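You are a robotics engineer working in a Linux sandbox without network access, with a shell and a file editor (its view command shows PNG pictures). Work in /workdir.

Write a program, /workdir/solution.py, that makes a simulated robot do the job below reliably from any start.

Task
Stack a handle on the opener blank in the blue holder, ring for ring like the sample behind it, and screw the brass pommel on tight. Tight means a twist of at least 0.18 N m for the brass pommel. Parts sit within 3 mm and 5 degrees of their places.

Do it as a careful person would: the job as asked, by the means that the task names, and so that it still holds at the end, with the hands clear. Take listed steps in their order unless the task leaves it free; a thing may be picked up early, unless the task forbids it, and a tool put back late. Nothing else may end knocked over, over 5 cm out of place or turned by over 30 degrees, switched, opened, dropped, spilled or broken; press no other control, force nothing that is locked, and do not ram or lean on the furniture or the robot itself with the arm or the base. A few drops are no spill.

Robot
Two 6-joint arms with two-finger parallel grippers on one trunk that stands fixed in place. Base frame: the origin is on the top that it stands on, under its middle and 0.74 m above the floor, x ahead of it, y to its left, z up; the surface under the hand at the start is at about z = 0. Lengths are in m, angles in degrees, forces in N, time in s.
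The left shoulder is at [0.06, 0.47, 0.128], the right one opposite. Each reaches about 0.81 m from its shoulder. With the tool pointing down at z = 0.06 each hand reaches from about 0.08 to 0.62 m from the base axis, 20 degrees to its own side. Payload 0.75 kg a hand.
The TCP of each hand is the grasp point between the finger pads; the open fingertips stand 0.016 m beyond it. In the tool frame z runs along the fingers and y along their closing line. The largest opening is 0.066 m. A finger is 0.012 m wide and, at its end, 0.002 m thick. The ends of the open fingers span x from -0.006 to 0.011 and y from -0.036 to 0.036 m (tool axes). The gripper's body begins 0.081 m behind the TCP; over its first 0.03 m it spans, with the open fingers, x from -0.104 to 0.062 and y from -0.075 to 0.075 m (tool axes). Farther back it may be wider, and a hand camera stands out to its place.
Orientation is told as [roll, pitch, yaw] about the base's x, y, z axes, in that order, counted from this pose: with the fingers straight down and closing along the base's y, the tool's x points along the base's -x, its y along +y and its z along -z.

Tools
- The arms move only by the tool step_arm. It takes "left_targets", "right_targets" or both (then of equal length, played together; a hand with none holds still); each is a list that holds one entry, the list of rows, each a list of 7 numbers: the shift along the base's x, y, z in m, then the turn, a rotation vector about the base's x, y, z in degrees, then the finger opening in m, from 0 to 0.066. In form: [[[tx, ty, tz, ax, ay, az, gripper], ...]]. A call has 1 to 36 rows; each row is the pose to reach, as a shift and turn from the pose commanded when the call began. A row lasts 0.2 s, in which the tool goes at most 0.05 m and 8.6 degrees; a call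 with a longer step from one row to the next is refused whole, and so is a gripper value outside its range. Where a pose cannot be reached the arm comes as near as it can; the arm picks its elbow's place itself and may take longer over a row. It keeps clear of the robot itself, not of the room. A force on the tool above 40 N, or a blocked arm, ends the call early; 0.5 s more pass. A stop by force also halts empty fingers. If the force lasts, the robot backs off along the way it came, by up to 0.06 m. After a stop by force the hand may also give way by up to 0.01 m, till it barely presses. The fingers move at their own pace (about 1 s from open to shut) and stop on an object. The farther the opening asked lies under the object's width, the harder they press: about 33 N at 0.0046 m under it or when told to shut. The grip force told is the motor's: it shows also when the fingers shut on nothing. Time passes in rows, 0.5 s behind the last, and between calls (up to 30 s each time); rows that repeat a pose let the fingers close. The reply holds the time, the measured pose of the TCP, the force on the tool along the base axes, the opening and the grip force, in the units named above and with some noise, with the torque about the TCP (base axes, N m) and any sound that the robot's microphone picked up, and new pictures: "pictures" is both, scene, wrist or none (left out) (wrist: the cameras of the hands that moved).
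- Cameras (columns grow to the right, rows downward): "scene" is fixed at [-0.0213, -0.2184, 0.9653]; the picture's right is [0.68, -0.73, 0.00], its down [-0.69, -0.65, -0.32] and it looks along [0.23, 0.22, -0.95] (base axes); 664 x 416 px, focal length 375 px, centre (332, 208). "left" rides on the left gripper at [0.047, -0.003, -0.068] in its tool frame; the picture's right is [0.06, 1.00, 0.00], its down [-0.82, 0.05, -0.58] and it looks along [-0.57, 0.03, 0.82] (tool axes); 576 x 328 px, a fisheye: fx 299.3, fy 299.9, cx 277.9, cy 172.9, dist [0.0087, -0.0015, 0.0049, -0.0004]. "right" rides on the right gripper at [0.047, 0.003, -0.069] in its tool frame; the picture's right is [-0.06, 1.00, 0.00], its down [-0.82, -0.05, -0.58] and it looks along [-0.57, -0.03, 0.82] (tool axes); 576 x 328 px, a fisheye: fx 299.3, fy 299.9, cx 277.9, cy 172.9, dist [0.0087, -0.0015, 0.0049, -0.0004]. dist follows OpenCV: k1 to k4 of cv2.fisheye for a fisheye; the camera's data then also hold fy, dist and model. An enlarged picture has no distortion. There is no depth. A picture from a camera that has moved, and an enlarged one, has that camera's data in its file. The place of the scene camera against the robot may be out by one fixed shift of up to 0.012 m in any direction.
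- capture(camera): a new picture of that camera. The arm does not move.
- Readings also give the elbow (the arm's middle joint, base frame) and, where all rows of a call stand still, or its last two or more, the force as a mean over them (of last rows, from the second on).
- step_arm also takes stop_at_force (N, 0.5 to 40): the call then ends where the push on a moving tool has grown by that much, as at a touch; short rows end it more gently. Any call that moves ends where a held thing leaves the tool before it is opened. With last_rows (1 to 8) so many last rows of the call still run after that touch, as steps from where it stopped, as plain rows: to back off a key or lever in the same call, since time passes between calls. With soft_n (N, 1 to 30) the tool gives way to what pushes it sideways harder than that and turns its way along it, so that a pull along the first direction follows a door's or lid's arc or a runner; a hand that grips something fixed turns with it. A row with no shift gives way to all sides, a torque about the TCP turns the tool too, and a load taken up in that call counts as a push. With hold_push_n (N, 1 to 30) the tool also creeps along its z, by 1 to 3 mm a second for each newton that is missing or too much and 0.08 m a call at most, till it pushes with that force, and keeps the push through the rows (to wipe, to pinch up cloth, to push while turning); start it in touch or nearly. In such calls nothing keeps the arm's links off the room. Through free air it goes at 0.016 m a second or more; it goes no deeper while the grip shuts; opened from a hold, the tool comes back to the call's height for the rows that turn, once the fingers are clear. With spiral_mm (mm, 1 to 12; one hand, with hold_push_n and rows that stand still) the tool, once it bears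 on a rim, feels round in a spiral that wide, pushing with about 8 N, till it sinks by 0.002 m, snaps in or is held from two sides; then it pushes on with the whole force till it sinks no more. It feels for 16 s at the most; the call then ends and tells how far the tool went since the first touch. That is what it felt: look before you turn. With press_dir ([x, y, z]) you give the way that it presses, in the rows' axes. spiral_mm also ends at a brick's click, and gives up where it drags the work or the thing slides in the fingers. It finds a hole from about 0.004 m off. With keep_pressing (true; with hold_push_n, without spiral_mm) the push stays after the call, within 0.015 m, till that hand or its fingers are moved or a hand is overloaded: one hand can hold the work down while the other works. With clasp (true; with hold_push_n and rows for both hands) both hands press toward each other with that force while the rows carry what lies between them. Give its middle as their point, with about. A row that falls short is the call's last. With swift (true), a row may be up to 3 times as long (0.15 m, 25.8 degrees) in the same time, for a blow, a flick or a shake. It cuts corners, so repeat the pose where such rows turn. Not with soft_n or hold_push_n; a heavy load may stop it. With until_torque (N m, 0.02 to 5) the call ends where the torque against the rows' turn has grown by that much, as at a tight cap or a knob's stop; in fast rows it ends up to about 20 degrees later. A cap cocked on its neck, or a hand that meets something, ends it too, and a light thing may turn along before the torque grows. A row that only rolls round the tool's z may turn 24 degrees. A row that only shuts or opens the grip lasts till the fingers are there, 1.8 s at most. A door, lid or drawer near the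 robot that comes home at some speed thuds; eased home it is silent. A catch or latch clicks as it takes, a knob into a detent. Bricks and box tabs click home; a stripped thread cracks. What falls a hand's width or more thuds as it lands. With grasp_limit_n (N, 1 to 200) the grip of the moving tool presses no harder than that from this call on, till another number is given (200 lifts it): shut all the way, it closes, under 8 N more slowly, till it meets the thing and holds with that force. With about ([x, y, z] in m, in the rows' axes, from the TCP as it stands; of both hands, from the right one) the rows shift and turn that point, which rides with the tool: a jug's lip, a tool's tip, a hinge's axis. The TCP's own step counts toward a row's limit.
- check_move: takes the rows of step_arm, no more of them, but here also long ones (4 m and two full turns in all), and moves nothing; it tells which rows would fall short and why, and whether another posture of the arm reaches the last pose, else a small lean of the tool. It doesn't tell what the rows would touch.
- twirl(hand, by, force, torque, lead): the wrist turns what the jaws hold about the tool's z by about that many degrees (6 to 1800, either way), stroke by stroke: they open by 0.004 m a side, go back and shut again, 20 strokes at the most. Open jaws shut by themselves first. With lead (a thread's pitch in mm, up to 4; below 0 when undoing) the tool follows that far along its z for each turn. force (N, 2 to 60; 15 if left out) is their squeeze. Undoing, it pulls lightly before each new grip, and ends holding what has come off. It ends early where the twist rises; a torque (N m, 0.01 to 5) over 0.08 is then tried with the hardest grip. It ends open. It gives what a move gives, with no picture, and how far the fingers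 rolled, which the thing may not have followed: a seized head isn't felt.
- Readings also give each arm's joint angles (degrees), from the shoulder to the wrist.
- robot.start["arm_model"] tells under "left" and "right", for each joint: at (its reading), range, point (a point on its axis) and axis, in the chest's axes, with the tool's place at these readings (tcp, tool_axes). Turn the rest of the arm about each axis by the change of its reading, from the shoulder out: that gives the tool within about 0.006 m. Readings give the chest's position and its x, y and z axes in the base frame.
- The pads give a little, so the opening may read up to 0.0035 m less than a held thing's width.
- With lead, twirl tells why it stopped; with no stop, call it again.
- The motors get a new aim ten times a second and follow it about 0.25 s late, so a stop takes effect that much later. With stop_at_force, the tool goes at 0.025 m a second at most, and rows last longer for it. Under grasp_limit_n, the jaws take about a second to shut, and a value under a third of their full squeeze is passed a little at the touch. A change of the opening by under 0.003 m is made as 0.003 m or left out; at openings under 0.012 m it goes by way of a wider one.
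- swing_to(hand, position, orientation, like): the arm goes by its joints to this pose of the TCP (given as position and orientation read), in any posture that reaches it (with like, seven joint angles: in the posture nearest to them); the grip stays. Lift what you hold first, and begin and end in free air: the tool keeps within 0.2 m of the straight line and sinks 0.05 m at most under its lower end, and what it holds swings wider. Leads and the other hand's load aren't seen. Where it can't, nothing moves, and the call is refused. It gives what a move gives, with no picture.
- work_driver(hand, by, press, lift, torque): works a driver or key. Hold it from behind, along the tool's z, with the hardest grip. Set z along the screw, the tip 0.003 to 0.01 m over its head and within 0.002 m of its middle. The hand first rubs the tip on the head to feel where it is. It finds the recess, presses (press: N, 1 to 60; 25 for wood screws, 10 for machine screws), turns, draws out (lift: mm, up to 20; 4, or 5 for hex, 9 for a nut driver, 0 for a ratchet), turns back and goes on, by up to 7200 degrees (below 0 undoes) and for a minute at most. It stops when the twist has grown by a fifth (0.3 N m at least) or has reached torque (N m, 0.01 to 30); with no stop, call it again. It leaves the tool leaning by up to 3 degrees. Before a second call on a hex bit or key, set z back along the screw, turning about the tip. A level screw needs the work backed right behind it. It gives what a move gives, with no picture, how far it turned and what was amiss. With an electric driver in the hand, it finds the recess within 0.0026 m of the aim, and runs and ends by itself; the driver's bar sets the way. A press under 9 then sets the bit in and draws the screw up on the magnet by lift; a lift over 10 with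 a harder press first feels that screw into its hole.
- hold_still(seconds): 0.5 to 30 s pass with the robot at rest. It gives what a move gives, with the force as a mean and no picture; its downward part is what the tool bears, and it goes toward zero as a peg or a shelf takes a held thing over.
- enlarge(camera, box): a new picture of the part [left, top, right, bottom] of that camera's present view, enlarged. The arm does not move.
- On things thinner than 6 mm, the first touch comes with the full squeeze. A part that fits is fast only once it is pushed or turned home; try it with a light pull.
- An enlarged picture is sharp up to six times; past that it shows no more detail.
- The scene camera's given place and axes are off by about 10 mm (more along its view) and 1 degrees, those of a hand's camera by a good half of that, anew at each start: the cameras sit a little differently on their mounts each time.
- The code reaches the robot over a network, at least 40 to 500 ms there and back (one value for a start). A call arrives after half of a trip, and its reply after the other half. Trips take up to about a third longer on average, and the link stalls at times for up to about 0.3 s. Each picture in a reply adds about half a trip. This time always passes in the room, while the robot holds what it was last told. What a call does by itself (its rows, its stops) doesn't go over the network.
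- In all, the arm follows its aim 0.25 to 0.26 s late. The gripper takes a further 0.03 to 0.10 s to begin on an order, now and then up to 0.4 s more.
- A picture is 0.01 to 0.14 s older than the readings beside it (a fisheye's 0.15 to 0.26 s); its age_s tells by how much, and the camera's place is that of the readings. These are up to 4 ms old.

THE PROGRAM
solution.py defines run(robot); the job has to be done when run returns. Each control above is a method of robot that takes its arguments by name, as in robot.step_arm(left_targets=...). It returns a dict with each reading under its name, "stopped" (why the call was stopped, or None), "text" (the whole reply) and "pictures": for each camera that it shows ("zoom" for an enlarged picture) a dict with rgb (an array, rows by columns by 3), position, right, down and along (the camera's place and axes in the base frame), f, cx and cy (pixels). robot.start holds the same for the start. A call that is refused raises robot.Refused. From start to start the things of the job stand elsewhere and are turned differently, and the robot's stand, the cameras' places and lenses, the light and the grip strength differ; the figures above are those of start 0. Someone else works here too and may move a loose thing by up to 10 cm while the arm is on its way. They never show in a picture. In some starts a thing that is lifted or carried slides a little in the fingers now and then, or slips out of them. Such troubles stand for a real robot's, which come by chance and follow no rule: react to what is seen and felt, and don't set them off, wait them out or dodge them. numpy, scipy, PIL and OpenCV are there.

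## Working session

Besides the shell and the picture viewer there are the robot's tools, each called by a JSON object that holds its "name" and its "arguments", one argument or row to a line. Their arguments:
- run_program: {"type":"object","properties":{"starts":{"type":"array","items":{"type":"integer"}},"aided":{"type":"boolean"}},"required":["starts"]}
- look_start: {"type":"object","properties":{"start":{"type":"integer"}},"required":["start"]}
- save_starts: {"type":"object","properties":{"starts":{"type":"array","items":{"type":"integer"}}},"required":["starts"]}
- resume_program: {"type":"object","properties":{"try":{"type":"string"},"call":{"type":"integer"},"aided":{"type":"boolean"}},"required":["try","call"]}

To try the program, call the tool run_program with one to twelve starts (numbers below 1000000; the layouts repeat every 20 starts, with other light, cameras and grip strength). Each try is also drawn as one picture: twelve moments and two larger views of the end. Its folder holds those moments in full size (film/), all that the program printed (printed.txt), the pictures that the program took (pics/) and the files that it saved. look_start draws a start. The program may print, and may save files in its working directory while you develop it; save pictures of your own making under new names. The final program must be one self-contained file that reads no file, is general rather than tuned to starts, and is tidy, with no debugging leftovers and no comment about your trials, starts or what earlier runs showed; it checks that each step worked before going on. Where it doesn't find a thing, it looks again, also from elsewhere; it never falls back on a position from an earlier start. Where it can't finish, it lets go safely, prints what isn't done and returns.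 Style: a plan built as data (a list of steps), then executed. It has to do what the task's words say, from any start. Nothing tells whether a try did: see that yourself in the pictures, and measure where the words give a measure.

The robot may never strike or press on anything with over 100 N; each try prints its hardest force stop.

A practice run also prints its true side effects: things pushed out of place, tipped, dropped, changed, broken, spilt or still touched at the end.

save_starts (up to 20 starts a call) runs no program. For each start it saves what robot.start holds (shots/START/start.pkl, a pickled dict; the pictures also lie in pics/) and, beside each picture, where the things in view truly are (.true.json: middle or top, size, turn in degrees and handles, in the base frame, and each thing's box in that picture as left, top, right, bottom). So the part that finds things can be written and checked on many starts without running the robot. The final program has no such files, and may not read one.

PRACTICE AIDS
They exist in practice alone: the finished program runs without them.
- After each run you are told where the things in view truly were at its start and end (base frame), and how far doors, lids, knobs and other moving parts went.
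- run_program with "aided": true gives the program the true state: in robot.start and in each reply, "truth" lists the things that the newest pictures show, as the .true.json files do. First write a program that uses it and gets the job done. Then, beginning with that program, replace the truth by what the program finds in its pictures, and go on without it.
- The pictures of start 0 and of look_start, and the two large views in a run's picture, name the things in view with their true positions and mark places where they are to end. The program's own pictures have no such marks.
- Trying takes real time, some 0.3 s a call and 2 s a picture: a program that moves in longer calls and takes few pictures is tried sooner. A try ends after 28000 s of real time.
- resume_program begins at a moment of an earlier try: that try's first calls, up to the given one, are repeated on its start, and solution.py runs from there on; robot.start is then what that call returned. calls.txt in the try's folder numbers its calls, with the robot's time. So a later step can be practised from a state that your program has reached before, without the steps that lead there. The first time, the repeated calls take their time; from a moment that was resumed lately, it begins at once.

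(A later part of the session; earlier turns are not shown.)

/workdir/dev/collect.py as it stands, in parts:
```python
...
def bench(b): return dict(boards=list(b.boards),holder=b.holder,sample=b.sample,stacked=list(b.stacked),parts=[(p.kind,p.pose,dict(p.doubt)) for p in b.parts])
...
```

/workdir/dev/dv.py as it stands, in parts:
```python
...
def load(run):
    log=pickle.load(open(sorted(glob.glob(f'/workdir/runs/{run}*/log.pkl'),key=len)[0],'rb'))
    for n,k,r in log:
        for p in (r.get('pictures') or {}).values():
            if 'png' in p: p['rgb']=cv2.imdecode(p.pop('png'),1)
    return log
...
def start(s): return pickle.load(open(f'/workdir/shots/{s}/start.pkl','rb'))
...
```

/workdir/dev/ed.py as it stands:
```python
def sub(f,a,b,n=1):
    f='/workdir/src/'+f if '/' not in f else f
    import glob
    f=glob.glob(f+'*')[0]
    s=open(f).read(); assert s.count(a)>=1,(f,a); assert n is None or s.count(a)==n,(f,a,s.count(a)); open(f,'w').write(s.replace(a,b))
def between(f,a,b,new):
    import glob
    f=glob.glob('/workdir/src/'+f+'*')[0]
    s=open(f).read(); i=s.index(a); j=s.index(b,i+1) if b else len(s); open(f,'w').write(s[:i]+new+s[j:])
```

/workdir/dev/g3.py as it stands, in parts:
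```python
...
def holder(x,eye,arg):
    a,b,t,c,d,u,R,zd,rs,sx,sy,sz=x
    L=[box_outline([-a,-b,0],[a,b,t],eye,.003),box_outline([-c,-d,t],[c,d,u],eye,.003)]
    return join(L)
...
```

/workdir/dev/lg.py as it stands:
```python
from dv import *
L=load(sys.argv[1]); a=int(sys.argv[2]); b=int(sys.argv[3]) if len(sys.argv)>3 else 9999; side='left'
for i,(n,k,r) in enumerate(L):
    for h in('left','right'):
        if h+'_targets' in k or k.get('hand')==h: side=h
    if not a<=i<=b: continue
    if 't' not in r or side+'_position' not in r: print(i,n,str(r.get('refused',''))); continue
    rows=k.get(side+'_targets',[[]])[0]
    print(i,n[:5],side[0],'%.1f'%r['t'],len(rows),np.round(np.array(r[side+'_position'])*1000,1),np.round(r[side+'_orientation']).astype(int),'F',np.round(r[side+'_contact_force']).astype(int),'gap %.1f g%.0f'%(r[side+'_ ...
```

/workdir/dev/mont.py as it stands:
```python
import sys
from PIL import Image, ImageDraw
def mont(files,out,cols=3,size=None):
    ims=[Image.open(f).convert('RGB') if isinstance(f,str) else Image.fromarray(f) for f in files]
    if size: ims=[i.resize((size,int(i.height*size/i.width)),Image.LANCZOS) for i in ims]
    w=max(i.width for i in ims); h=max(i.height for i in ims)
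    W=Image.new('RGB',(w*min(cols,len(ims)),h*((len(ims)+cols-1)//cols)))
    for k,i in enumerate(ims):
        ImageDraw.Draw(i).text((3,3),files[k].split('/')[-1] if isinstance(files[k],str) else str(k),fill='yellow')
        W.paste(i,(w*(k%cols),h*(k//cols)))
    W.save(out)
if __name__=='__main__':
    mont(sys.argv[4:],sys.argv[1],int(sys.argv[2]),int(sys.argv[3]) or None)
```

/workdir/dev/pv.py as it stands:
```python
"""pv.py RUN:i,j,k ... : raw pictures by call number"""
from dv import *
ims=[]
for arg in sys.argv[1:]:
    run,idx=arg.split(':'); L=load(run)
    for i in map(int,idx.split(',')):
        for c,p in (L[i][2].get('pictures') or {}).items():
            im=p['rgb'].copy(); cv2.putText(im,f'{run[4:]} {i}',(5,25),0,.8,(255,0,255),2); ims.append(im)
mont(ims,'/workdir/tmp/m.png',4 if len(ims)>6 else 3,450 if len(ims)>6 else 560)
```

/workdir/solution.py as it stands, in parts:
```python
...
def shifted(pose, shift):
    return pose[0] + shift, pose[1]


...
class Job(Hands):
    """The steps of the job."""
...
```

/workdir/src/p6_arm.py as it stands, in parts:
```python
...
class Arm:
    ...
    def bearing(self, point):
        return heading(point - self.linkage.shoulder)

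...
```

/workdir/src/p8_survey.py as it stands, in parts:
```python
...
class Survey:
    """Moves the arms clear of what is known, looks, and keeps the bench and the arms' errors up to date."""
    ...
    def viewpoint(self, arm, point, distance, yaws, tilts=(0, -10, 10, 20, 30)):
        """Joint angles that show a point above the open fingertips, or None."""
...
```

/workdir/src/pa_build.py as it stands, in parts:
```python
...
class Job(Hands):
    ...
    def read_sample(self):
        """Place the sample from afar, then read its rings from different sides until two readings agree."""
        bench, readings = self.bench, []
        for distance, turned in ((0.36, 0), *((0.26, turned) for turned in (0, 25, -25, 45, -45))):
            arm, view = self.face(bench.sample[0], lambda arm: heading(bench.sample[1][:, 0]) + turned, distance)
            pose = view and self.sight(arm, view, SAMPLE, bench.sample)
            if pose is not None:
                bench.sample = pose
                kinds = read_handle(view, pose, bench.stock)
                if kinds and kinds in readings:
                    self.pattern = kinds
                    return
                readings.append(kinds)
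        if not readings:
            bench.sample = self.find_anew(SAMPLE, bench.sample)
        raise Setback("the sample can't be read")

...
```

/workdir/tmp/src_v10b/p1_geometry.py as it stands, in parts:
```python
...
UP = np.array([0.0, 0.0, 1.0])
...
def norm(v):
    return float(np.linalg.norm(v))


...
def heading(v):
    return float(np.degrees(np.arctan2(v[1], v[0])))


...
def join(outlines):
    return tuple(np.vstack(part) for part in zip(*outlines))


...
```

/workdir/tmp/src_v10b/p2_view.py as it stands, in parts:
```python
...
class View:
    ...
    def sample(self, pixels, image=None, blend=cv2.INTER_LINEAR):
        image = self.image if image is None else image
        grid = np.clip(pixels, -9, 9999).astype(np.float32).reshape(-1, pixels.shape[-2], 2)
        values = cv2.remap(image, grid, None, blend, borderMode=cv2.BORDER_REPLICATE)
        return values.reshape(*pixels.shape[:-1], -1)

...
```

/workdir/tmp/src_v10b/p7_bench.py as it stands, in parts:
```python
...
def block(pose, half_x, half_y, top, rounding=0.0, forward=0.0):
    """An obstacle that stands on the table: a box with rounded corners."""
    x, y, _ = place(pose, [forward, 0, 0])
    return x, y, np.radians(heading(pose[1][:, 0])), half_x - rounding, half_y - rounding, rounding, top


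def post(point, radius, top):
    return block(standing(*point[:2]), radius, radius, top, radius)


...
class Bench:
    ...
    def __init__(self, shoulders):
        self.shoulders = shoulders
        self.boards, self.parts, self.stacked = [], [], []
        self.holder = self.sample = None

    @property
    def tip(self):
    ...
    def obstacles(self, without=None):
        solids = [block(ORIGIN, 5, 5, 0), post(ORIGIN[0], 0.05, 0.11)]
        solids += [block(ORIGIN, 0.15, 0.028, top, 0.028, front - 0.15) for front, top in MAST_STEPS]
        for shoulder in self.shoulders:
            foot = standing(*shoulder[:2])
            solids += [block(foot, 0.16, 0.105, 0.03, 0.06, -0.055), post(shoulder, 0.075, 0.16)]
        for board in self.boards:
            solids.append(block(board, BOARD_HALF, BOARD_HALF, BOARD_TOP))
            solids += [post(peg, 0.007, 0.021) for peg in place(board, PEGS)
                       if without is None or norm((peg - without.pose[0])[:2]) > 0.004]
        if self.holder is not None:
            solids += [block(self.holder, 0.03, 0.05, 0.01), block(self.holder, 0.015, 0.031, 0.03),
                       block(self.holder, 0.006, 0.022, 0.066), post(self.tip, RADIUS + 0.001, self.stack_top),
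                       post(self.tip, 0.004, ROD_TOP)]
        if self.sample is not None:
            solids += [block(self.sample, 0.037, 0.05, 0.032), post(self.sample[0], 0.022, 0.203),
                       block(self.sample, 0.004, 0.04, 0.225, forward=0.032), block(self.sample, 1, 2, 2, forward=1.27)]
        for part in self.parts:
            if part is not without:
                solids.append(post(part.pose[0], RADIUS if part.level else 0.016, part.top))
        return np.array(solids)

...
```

```bash
cd /workdir/dev; export OMP_NUM_THREADS=1; python tr.py 034_start42 31 44 2 | cut -c1-200; python tr.py 034_start71 319 333 2 | cut -c1-200; python lg.py 034_start42 32 43 | cut -c1-150;  python lg.py 034_start71 320 332 | cut -c1-150; python pv.py 034_start42:32,36,43 034_start71:173,326,332
```

```text
[31 t58]  play l 13 err [1.  0.6 0.1] dq [ 0.17 -0.06  0.07 -0.11 -0.02  0.35] move [ -3.03  27.2  -68.15  28.19  34.02 -78.95]
[32 t58] load [3.6 0.1 6.4] [-0.34  0.02 -0.94] was [ 4.1 -0.   6.8] [-0.34  0.   -0.94]
[32 t58] tip [182.5   1.8 197.2]
[33 t61]  play l 7 err [ 0.3 -0.3  1.4] dq [ 0.04  0.05 -0.35 -0.05  0.26  0.04] move [-2.06 -2.79  7.35  1.58 -4.14 -1.94]
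[33 t61] settle True [ 0.3 -0.3  1.4]
[34 t62]  play l 5 err [ 0.1 -0.7  5.6] dq [-0.06 -0.44 -0.27  0.16 -0.09 -0.18] move [-0.04  0.03  2.24  0.15 -2.22 -0.32]
[35 t63]  play l 1 err [ 1.2 -0.1  5.5] dq [ 0.06 -0.54 -0.09  0.22 -0.23  0.02] move [ 0.06  0.44  0.27 -0.16  0.09  0.18]
[36 t63] load [3.6 0.1 6.4] [-0.35  0.02 -0.94] was [3.6 0.1 6.4] [-0.34  0.02 -0.94]
[37 t65]  play l 5 err [ 0.7 -1.  -0.4] dq [ 0.11  0.24 -0.27 -0.16  0.03  0.32] move [ 0.   -0.02 -4.76 -0.23  4.74  0.68]
[37 t65] !! stack ring 1 (brass ferrule): the brass ferrule caught on the rod's end
[38 t67]  play l 6 err [ 0.9 -1.   0.4] dq [ 0.05  0.15 -0.26  0.04 -0.03 -0.06] move [  4.47   1.4   -0.77 -12.53  -0.67  36.06]
[39 t67] load [3.5 0.1 6.4] [-0.35  0.01 -0.94] was [3.6 0.1 6.4] [-0.35  0.02 -0.94]
[39 t67] tip [182.9   3.1 197.8]
[40 t69]  play l 6 err [ 0.7 -0.6 -2.4] dq [ 0.15  0.16  0.25 -0.27 -0.42  0.45] move [ 0.43 -1.99  5.12 -0.74 -2.73  0.85]
[41 t70]  play l 1 err [ 0.3 -0.7  0. ] dq [-0.03  0.13 -0.19  0.13  0.03 -0.35] move [-0.15 -0.16 -0.25  0.27  0.42 -0.45]
[41 t70] settle True [ 0.3 -0.7  0. ]
[42 t72]  play l 5 err [ 0.1 -0.3  0.1] dq [-0.08 -0.01  0.01  0.2  -0.12 -0.07] move [ 0.03 -0.04  2.08 -0.22 -2.    0.57]
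[43 t72] load [3.5 0.1 6.4] [-0.35  0.01 -0.94] was [3.5 0.1 6.4] [-0.35  0.01 -0.94]
[44 t74]  play l 10 err [ 1.9  1.1 -0.2] dq [ 0.24 -0.1   0.18  0.01 -0.09 -0.03] move [ -0.     3.12  12.28  -0.99 -15.31   1.93]
End 45 step_arm
[319 t473]  play r 20 err [-0.5 -0.3 -1.5] dq [ 0.1   0.08  0.17 -0.16  0.05 -0.11] move [ 24.51  13.41 -52.69  -0.04  39.02 -92.69]
[320 t473] load [0.8 0.1 6.9] [ 0. -0. -1.] was [ 0.2 -0.   7.3] [ 0.  0. -1.]
[320 t473] tip [304.8 -47.5 195.8]
[321 t475]  play r 6 err [-0.9 -0.9  1.4] dq [ 0.03 -0.   -0.26  0.03  0.56 -0.1 ] move [-1.82  1.88 -1.24  0.28 -0.85 -1.5 ]
[322 t476]  play r 1 err [-0.3 -0.7 -2.4] dq [-0.01  0.02  0.42  0.01 -0.08 -0.  ] move [-0.03 -0.    0.26 -0.03 -0.56  0.1 ]
[323 t477]  play r 1 err [ 0.6 -0.2  2.3] dq [-0.08 -0.01 -0.43  0.02  0.29 -0.  ] move [ 0.01  0.   -0.46 -0.01  0.12  0.  ]
[323 t477] settle True [ 0.6 -0.2  2.3]
[324 t478]  play r 6 err [ 0.3 -1.1  4.7] dq [-0.02 -0.38 -0.29 -0.19  0.32  0.1 ] move [ 0.08 -0.47  3.44 -0.02 -2.84  0.  ]
[325 t479]  play r 1 err [-0.  -0.7  4.8] dq [-0.01 -0.5  -0.11 -0.09  0.07 -0.2 ] move [ 0.02 -0.    0.92  0.19 -0.92 -0.1 ]
[326 t479] load [0.8 0.1 6.8] [ 0. -0. -1.] was [0.8 0.1 6.9] [ 0. -0. -1.]
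[327 t481]  play r 6 err [-0.5 -0.3  0.3] dq [ 0.02 -0.41  0.62  0.01 -0.48  0.11] move [ 0.    1.25 -6.89 -0.    5.64 -0.01]
[327 t481] !! start the pommel on the rod: the brass pommel caught on the rod's end
[328 t483]  play r 4 err [ 0.5 -0.1 -0.4] dq [-0.06  0.19 -0.23  0.02  0.21 -0.43] move [ 1.81 -0.01  1.21  0.07 -0.11 16.93]
[329 t483] load [0.7 0.1 7. ] [ 0. -0. -1.] was [0.8 0.1 6.8] [ 0. -0. -1.]
[329 t483] tip [304.  -47.7 196.1]
[330 t485]  play r 5 err [ 0.2 -0.2  0.6] dq [-0.02  0.03 -0.17 -0.    0.16 -0.01] move [-1.68  0.23  1.87 -0.   -2.2  -1.39]
[330 t485] settle True [ 0.2 -0.2  0.6]
[331 t486]  play r 6 err [-0.1 -0.3 -0.3] dq [-0.01  0.02  0.04  0.    0.08 -0.11] move [ 0.02 -0.49  3.13  0.   -2.66  0.01]
[332 t486] load [0.8 0.1 6.9] [-0. -0. -1.] was [0.7 0.1 7. ] [ 0. -0. -1.]
End 334 step_arm
32 enlarge 
33 step_ l 60.6 7 [195.6 -11.1 209.2] [  3 -22 -59] F [ 1 -9  3] gap 25.1 g22  []
34 step_ l 62.2 5 [195.2 -11.4 203. ] [  3 -23 -59] F [ 2 -6  8] gap 25.1 g22  []
35 step_ l 63.0 1 [196.3 -10.8 202.9] [  3 -23 -59] F [ 0 -4 12] gap 25.1 g22  []
36 enlarge 
37 step_ l 64.7 5 [197.5 -12.  227.5] [  3 -23 -59] F [-2  9 -4] gap 25.1 g22  []
38 step_ l 67.0 8 [198.2 -19.  218.2] [  4 -20 -89] F [-3  8 -3] gap 24.8 g22  []
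39 enlarge 
40 step_ l 69.2 6 [197.1  -8.5 203.5] [  3 -20 -89] F [  3 -10   3] gap 24.8 g22  []
41 step_ l 70.0 1 [196.8  -8.6 206. ] [  3 -20 -88] F [ 1  0 -5] gap 24.8 g22  []
42 step_ l 71.5 5 [196.3  -8.1 195.6] [  3 -20 -89] F [  3 -10   2] gap 24.8 g22  []
43 enlarge 
320 enlarge 
321 step_ r 475.0 6 [302.5 -57.8 218. ] [   1   -2 -169] F [ 5 10  3] gap 24.7 g32  []
322 step_ r 475.8 1 [303.1 -57.6 214.3] [   1   -2 -169] F [ 6 11  3] gap 24.7 g32  []
323 step_ r 476.6 1 [304.  -57.1 218.9] [   1   -2 -169] F [-1  0 -6] gap 24.7 g32  []
324 step_ r 478.3 6 [303.7 -58.  209.8] [   1   -2 -170] F [ 6 10  6] gap 24.7 g32  []
325 step_ r 479.1 1 [303.3 -57.8 209.8] [   1   -1 -169] F [ 6 10  9] gap 24.7 g32  []
326 enlarge 
327 step_ r 481.0 6 [302.9 -58.1 235. ] [   0   -1 -169] F [ -5 -10  -6] gap 24.7 g32  []
328 step_ r 482.8 6 [288.8 -52.8 228.6] [  2  -2 176] F [ 0 -1  2] gap 24.7 g32  []
329 enlarge 
330 step_ r 484.7 5 [302.8 -57.  217.6] [  2  -2 176] F [ 5 10  4] gap 24.7 g32  []
331 step_ r 486.5 6 [302.5 -57.2 205.2] [  2  -2 176] F [ 6 10  4] gap 24.7 g32  []
332 enlarge 
```

View /workdir/tmp/m.png

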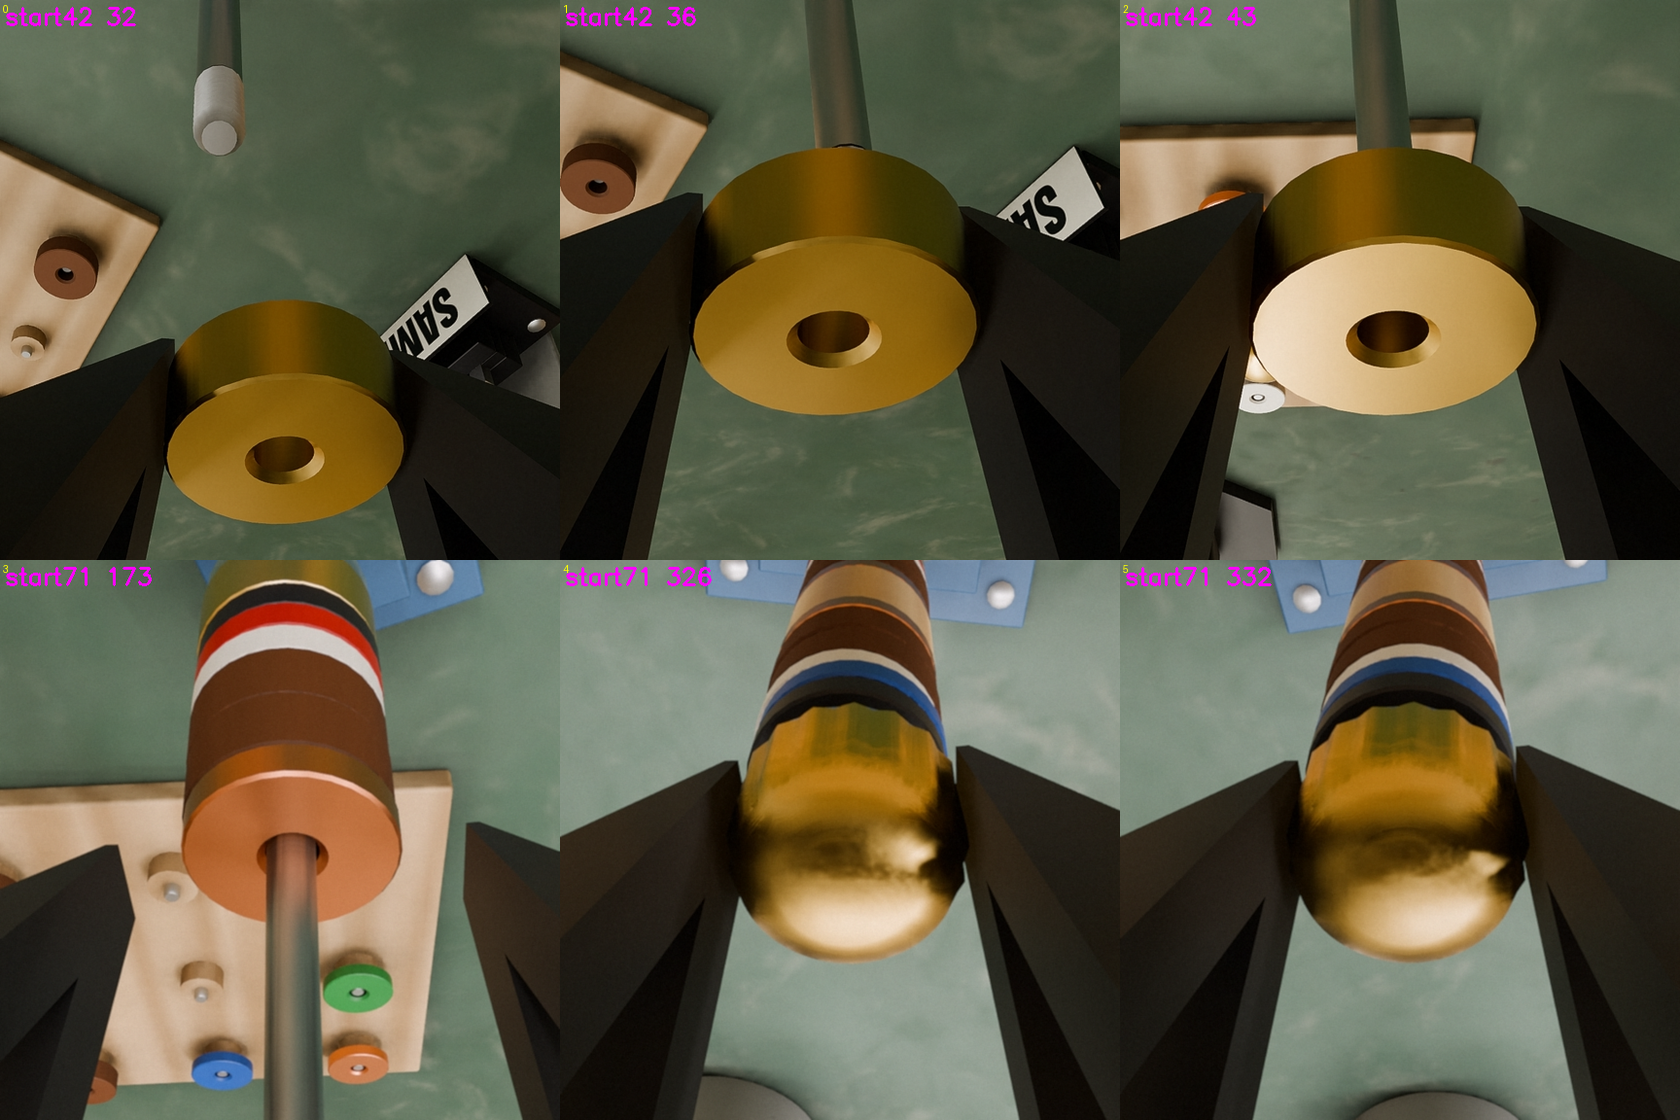

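```bash
cd /workdir/dev; cat build.sh; cat rec.py; cat dropper.py; cat rec_drop.py; cat > wrong.py <<'E'


_ff = Job.find_fixtures
def _wrong(self):
    _ff(self)
    b = self.bench
    print('rough', [p[0].round(3) for p in (*b.boards, b.holder, b.sample)])
    b.sample = shifted(b.sample, np.array([0.03, 0.15, 0]))
    b.holder = shifted(b.holder, np.array([0.1, -0.11, 0]))
    i = int(np.argmin([p[0][1] for p in b.boards]))
    b.boards[i] = shifted(b.boards[i], np.array([0.14, -0.06, 0]))
Job.find_fixtures = _wrong
def building_plan(job):
    b = job.bench
    print('fine', [p[0].round(3) for p in (*b.boards, b.holder, b.sample)], job.pattern, len(b.parts))
    job.twists = [0]
    return []
E
./build.sh dev/wrong.py dev/rec.py 2>&1 | tail -3; cd ..; dev/build.sh dev/wrong.py dev/rec.py; tail -5 solution.py
```

```text
#!/bin/bash
# build.sh [extra files...] -> solution.py
cd /workdir; cat src/p*.py "$@" > solution.py; python3 -m py_compile solution.py && wc -l solution.py

import pickle as _pk, time as _tm, traceback as _tb
class _Rec:
    def __init__(s,r): s._r=r; s.start=r.start; s.Refused=r.Refused; s.log=[('start',{},s._slim(r.start))]
    def _slim(s,r):
        r=dict(r); r['pictures']={c:{**{k:v for k,v in p.items() if k!='rgb'},'png':cv2.imencode('.png',p['rgb'])[1]} for c,p in (r.get('pictures') or {}).items()}; return r
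    def __getattr__(s,n):
        def f(**k):
            try: r=getattr(s._r,n)(**k)
            except s.Refused as e: s.log.append((n,k,{'refused':str(e)})); raise
            s.log.append((n,k,s._slim(r))); return r
        return f
_run=run
def run(robot):
    r=_Rec(robot)
    try: _run(r)
    except Exception: _tb.print_exc()
    finally: _pk.dump(r.log,open('log.pkl','wb'))

class _Dropper:
    """dev only: lets a carried part go now and then"""
    def __init__(s, r):
        s._r = r; s.start = r.start; s.Refused = r.Refused
        s.rng = np.random.default_rng(int(abs(r.start['left_position'][0]) * 1e4)); s.gap = {}; s.cool = 0
    def __getattr__(s, n):
        def f(**k):
            side = next((h for h in ('left', 'right') if h + '_targets' in k), None)
            if n == 'step_arm' and set(k) == {side + '_targets'}:
                rows = k[side + '_targets'][0]
                if rows[0][6] == 0 and len(rows) > 7 and norm(rows[-1][:3]) > .08 and s.gap.get(side, 0) > .02 and s.rng.random() < .4:
                    j = int(s.rng.integers(1, len(rows) - 1))
                    s._r.step_arm(**{side + '_targets': [rows[:j] + [[*row[:6], .036] for row in rows[j:j + 3]]]})
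                    r = s._r.step_arm(**{side + '_targets': [[[0] * 7]]})
                    print('DEV drop at', np.round(r[side + '_position'], 3), 't', r['t'])
                    r = dict(r); r['stopped'] = 'the held thing left the tool'; s.gap[side] = 0
                    return r
            r = getattr(s._r, n)(**k)
            if side: s.gap[side] = r[side + '_finger_gap']
            return r
        return f
_run0 = run
_run1 = run
def run(robot): _run1(_Dropper(robot))
2314 solution.py
2314 solution.py
def run(robot):
    r=_Rec(robot)
    try: _run(r)
    except Exception: _tb.print_exc()
    finally: _pk.dump(r.log,open('log.pkl','wb'))
```

{"name": "run_program", "arguments": {
  "starts": [43,56]
}}

```text
start 43: the program ran to its end; ended at 170 s after 83 calls; force stops 0; side effects: none; picture: runs/035_start43/film.png
truly, at the start (base frame, m): brass ferrule middle [0.221, 0.128, 0.023], turned -68.0 degrees; black spacer middle [0.248, -0.211, 0.02], turned -112.0 degrees; red spacer middle [0.188, 0.052, 0.02], turned -68.0 degrees; white spacer middle [0.258, -0.34, 0.02], turned -112.0 degrees; leather washer middle [0.253, 0.203, 0.022], turned -68.0 degrees; leather washer middle [0.205, -0.319, 0.022], turned -112.0 degrees; copper ring middle [0.145, 0.16, 0.02], turned -68.0 degrees; maple sleeve middle [0.297, -0.022, 0.01], turned 79.0 degrees; copper ring middle [0.302, -0.233, 0.02], turned -112.0 degrees; leather washer middle [0.296, 0.095, 0.022], turned -68.0 degrees; leather washer middle [0.356, -0.254, 0.022], turned -112.0 degrees; white spacer middle [0.226, -0.265, 0.02], turned -112.0 degrees; blue spacer middle [0.199, 0.182, 0.02], turned -68.0 degrees; black spacer middle [0.275, 0.149, 0.02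], turned -68.0 degrees; brass pommel middle [0.254, -0.387, 0.009], turned 82.0 degrees; opener blank middle [0.3, -0.1, 0.1], turned -90.0 degrees
truly, at the end (base frame, m): brass ferrule middle [0.221, 0.128, 0.023], turned -68.0 degrees; black spacer middle [0.248, -0.211, 0.02], turned -112.0 degrees; red spacer middle [0.188, 0.052, 0.02], turned -68.0 degrees; white spacer middle [0.258, -0.34, 0.02], turned -112.0 degrees; leather washer middle [0.253, 0.203, 0.022], turned -68.0 degrees; leather washer middle [0.205, -0.319, 0.022], turned -112.0 degrees; copper ring middle [0.145, 0.16, 0.02], turned -68.0 degrees; maple sleeve middle [0.297, -0.022, 0.01], turned 79.0 degrees; copper ring middle [0.302, -0.233, 0.02], turned -112.0 degrees; leather washer middle [0.296, 0.095, 0.022], turned -68.0 degrees; leather washer middle [0.356, -0.254, 0.022], turned -112.0 degrees; white spacer middle [0.226, -0.265, 0.02], turned -112.0 degrees; blue spacer middle [0.199, 0.182, 0.02], turned -68.0 degrees; black spacer middle [0.275, 0.149, 0.02], turned -68.0 degrees; brass pommel middle [0.254, -0.387, 0.009], turned 82.0 degrees; yellow spacer middle [0.312, -0.362, 0.02], turned -112.0 degrees
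rough [array([0.234, 0.14 , 0.   ]), array([ 0.294, -0.276,  0.   ]), array([ 0.31 , -0.088,  0.   ]), array([ 0.518, -0.22 ,  0.   ])]
look over the left board: the left hand's camera doesn't find the holder
look over the right board: the right hand's camera doesn't find its board
read the sample: the sample can't be read
fine [array([0.207, 0.126, 0.   ]), array([ 0.279, -0.286,  0.   ]), array([ 0.298, -0.101,  0.   ]), array([ 0.512, -0.224,  0.   ])] ('brass ferrule', 'black spacer', 'red spacer', 'white spacer', 'leather washer', 'leather washer', 'copper ring', 'maple sleeve', 'copper ring', 'leather washer', 'leather washer', 'white spacer', 'blue spacer', 'black spacer', 'brass pommel') 19
The handle is stacked and its pommel is tight; the wrist read 0.00 N m.

start 56: the program ran to its end; ended at 141 s after 66 calls; force stops 0; side effects: none; picture: runs/035_start56/film.png
truly, at the start (base frame, m): brass ferrule middle [0.359, 0.173, 0.023], turned -69.0 degrees; black spacer middle [0.113, -0.104, 0.02], turned -101.0 degrees; red spacer middle [0.326, 0.098, 0.02], turned -69.0 degrees; white spacer middle [0.147, -0.229, 0.02], turned -101.0 degrees; leather washer middle [0.392, 0.248, 0.022], turned -69.0 degrees; leather washer middle [0.09, -0.218, 0.022], turned -101.0 degrees; copper ring middle [0.284, 0.206, 0.02], turned -69.0 degrees; maple sleeve middle [0.174, -0.315, 0.01], turned 69.0 degrees; copper ring middle [0.17, -0.116, 0.02], turned -101.0 degrees; leather washer middle [0.434, 0.14, 0.022], turned -69.0 degrees; leather washer middle [0.227, -0.127, 0.022], turned -101.0 degrees; white spacer middle [0.101, -0.161, 0.02], turned -101.0 degrees; blue spacer middle [0.338, 0.227, 0.02], turned -69.0 degrees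; black spacer middle [0.413, 0.194, 0.02], turned -69.0 degrees; brass pommel middle [0.249, -0.3, 0.009], turned -54.0 degrees; opener blank middle [0.2, 0.0, 0.1], turned -90.0 degrees
truly, at the end (base frame, m): brass ferrule middle [0.359, 0.173, 0.023], turned -69.0 degrees; black spacer middle [0.113, -0.104, 0.02], turned -101.0 degrees; red spacer middle [0.326, 0.098, 0.02], turned -69.0 degrees; white spacer middle [0.147, -0.229, 0.02], turned -101.0 degrees; leather washer middle [0.392, 0.248, 0.022], turned -69.0 degrees; leather washer middle [0.09, -0.218, 0.022], turned -101.0 degrees; copper ring middle [0.284, 0.206, 0.02], turned -69.0 degrees; maple sleeve middle [0.174, -0.315, 0.01], turned 69.0 degrees; copper ring middle [0.17, -0.116, 0.02], turned -101.0 degrees; leather washer middle [0.434, 0.14, 0.022], turned -69.0 degrees; leather washer middle [0.227, -0.127, 0.022], turned -101.0 degrees; white spacer middle [0.101, -0.161, 0.02], turned -101.0 degrees; blue spacer middle [0.338, 0.227, 0.02], turned -69.0 degrees; black spacer middle [0.413, 0.194, 0.02], turned -69.0 degrees; brass pommel middle [0.249, -0.3, 0.009], turned -54.0 degrees; yellow spacer middle [0.204, -0.241, 0.02], turned -101.0 degrees
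rough [array([ 0.162, -0.16 ,  0.   ]), array([0.338, 0.148, 0.   ]), array([0.198, 0.012, 0.   ]), array([ 0.442, -0.096,  0.   ])]
look over the left board: the left hand's camera doesn't find the holder
look over the right board: the right hand's camera doesn't find its board
read the sample: the sample can't be read
fine [array([ 0.168, -0.174,  0.   ]), array([0.373, 0.182, 0.   ]), array([ 0.212, -0.002,  0.   ]), array([ 0.419, -0.131,  0.   ])] ('brass ferrule', 'black spacer', 'red spacer', 'white spacer', 'leather washer', 'leather washer', 'copper ring', 'maple sleeve', 'copper ring', 'leather washer', 'leather washer', 'white spacer', 'blue spacer', 'black spacer', 'brass pommel') 18
The handle is stacked and its pommel is tight; the wrist read 0.00 N m.
```

```bash
cd /workdir/dev; export OMP_NUM_THREADS=1; cat > d24.py <<'E'
from dv import *
for f in sorted(glob.glob('/workdir/tmp/fix/*.pkl')):
    D=pickle.load(open(f,'rb')); s=f[-15:-4]
    if D['sample'] is None: continue
    for d in D['cases'][:3]:
        T=D['boards'] if d['fixture']=='board' else [D[d['fixture']]]
        for o in d['out'][:2 if d['fixture']=='board' else 1]:
            t=min(T,key=lambda t:norm(t[0]-o[0])); sym=dict(board=90,holder=180,sample=360)[d['fixture']]
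            s+=' %s %4.0f %4.0f (%3.0f)'%(d['fixture'][0],*((o[0]-t[0])[:2]*1000),(heading(o[1][:,0])-heading(t[1][:,0])+sym/2)%sym-sym/2)
    print(s)
E
python d24.py
```

```text
026_start20 b    2   15 (  3) b    8   25 ( -0) h    2   15 (  1) s    8   19 (  1)
026_start24 b  -11    5 (  4) b  -14    5 ( -1) h  -17    1 (  1) s   -9   12 (  1)
026_start27 b   37   25 ( -0) b   22   32 ( -2) h   25   26 ( -1) s   23   21 ( -1)
026_start34 b    7   23 ( -0) b   -1   23 ( -3) h   -1   22 (  6) s   -3   14 ( -0)
028_start22 b   21   -8 ( -7) b   16   -4 ( -4) h   18   -5 ( -4) s   20  -15 ( -2)
028_start25 b    6   -7 ( -1) b   10  -12 ( -0) h   -0   -9 ( -0) s    4   -8 (  0)
028_start26 b   13   14 ( -1) b    9   16 (  0) h   13   17 (  1) s    8   12 (  0)
028_start28 b   -9   11 (  1) b    3   25 (  1) h   -0   19 (  1) s   -3   22 (  1)
029_start29 b    5   16 (  3) b   -4   29 (  2) h   -9   17 (  0) s  -10   10 (  0)
029_start31 b   25   44 ( -0)
029_start32 b   -7   -5 ( -0) b  -17    4 (  0) h  -15   -0 (  0) s  -17   -2 (  1)
030_start33 b   17   -8 (  1) b   13  -17 ( -0) h   16  -13 ( -0) s   19   -8 (  0)
030_start35 b   36  -19 ( -1) b   51  -19 ( -1) h   43  -16 ( -1) s   29  -24 (-178)
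030_start50 b   12   22 ( -1) b   14   18 ( -0) h   10   19 ( -0) s   13   21 ( -1)
030_start51 h   12  -19 ( -2)
031_start36 b    2  -14 ( -1) b    2  -21 ( -4) h   -2  -11 ( -0) s   12  -20 (  1)
031_start53 b  -26  -19 (  0) b  -21  -26 ( -0) h  -25  -21 ( -1) s  -20  -21 ( -1)
031_start55 b   -2    0 ( -6) b   -1  -11 ( -7) h    2   -1 ( -1) s   -7  -13 ( -1)
031_start70 b  -20   13 ( -1) b  -14    8 ( -0) h  -20    9 ( -1) s  -21   14 ( -1)
032_start37 b    8  -19 (  1) b   10  -41 ( -4) h   13  -23 ( -1) s    6  -24 ( -1)
032_start38 b   -7   16 (  2) b   -3   13 (  3) h  -12   14 (  0) s  -10   14 (  1)
032_start39 b   -5  -11 ( -0) b    4   10 ( -1) h   -2    1 ( -0) s   -2    7 (  0)
032_start49 b   11  -14 (  2) b    4  -20 (  3) h   -0  -20 (  0) s   -2  -23 (  0)
032_start52 b    6    9 (  1) b    6    7 (  0) h    4    4 (  6) s   14   15 (  0)
034_start40 b  -19   36 ( -0) h  -19   44 (  1)
034_start41 b   25   26 (  2) b   24   32 ( -1) h   29   25 (  1) s   21   24 (  1)
034_start42 b   23   17 ( -5) b   25   10 ( -7) h   25   12 ( -4) s   25    3 ( -3)
034_start43 b   27   15 ( -3) b    0    0 (  0) h   21   18 (  0) s    0    0 (  0)
034_start44 b    8  -11 (  4) b    5  -12 ( -1) h    3  -13 (  1) s    1  -10 (  1)
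034_start45 b   46  -17 (  0) b   46  -16 ( -1) h   38  -18 ( -0) s   48  -22 ( -0)
034_start46 b   14    6 (  1) b    9    1 ( -0) h   13    7 (  1) s   14   11 (  0)
034_start47 b   -2   -2 ( -7) h  -20   -8 ( -1) s  -12   -2 ( -0)
034_start48 b    3   -3 (  1) b   -8  -13 (  1) h   -4  -10 (  7) s   -4   -7 (  0)
034_start54 b    9    8 ( -0) b    3    8 ( -3) h    0    7 ( -1) s   -9    1 ( -0)
034_start58 b  -11   14 (  3) b  -15   24 (  2) h  -19   18 (  0) s  -20   20 ( -0)
034_start71 h   34  -19 ( -1)
```

```bash
cd /workdir/dev; export OMP_NUM_THREADS=1; cat > e.py <<'E'
from ed import *
sub('p7','''        self.holder = self.sample = None
''','''        self.holder = self.sample = None
        self.sample_doubt = 0.04
''')
sub('p7','''            solids += [block(self.sample, 0.037, 0.05, 0.032), post(self.sample[0], 0.022, 0.203),
                       block(self.sample, 0.004, 0.04, 0.225, forward=0.032), block(self.sample, 1, 2, 2, forward=1.27)]
''','''            doubt = self.sample_doubt
            solids += [block(self.sample, 0.037, 0.05, 0.032), post(self.sample[0], 0.022 + doubt, 0.203),
                       block(self.sample, 0.004 + doubt, 0.04 + doubt, 0.225, doubt, forward=0.032),
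                       block(self.sample, 1, 2, 2, forward=1.27)]
''')
sub('pa','''                bench.sample = pose
''','''                bench.sample, bench.sample_doubt = pose, 0
''')
E
python e.py; cat dry.py | head -60; cat fake.py | head -40
```

```text
"""dry run of a resume build: must reach the resume point"""
import sys,importlib.util,os
os.chdir('/workdir/tmp')
sp=importlib.util.spec_from_file_location('s','/workdir/solution.py'); M=importlib.util.module_from_spec(sp); sys.modules['s']=M; sp.loader.exec_module(M)
class R:
    class Refused(Exception): pass
    def __getattr__(s,n): print('reached live call',n); os._exit(0)
M.run(R())
```

```bash
cd /workdir/dev; export OMP_NUM_THREADS=1; cat > d25.py <<'E'
from dv import *
class Rb:
    def __init__(s,st): s.start=st
done=set()
for f in sorted(glob.glob('/workdir/tmp/fix/*.pkl')):
    D=pickle.load(open(f,'rb')); n=int(f[:-4].split('start')[1])%20
    if D['sample'] is None or n in done: continue
    done.add(n); S=Survey(Rb(start(n))); b=S.bench; b.boards,b.holder,b.sample=D['boards'],D['holder'],D['sample']; s='%2d'%n
    for arm in S.arms:
        bd=min(b.boards,key=lambda p:norm(p[0]-arm.told.shoulder))
        for pt,ways in((bd[0],((0.38, -35), (0.42, 0), (0.38, 60))),(b.holder[0],((.38,0),(.38,50),(.38,-50))),(bd[0],((0.29, 35), (0.35, 35), (0.38, -60), (0.33, 0)))):
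            s+=' '
            for dist,t in ways:
                r=[]
                for b.sample_doubt in(0,.04): r.append(S.viewpoint(arm,pt,dist,arm.bearing(pt)+t+np.array([0,20,-20,45,-45])))
                s+='x' if r[0] is None else 'L' if r[1] is None else '.' if np.allclose(r[0],r[1]) else 'c'
    b.sample_doubt=.04; mid=b.sample[0]+.125*UP
    s+='  '+''.join('.' if any(S.viewpoint(a,mid,d,heading(b.sample[1][:,0])+t+np.array([0,15,-15,30,-30]),(30,20,10)) is not None for a in S.arms) else 'x' for d,t in((.36,0),(.26,0),(.26,25),(.26,-25),(.26,45),(.26,-45)))
    print(s)
E
python d25.py
```

```text
 0 ... ... .... ... ... ....  ......
 4 ... ... .... ... ... ....  ......
 7 ... ... .... ... .c. ....  ......
14 ... ... .... ... ... ....  ......
 2 ... ... .... ... ... ....  ......
 5 ... ... .... ... ... ....  ......
 6 ... ... .... ... ... ....  ......
 8 ... ... .... ... ... ....  ......
 9 ... ... .... ... ... ....  ......
11 ... ... .... ... ... ....  ......
12 ... ... .... ... ... ....  ......
13 ... ... .... ... ... ....  ......
15 xxx xxx xxxx xxL xxx xxxx  xxx.x.
10 ... ... .... ... ... ....  ......
16 ... ... .... ... ... ....  ......
17 ... ... .... ... ... ....  ......
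18 ... ... .... ... ... ....  ......
19 ... ... .... ... ... ....  ......
 1 ... ... .... ... ... ....  ......
 3 ... ... .... ... ... ....  ......
```

```bash
cd /workdir; dev/build.sh dev/rec.py; cp -r src tmp/src_v11
```

```text
2300 solution.py
```

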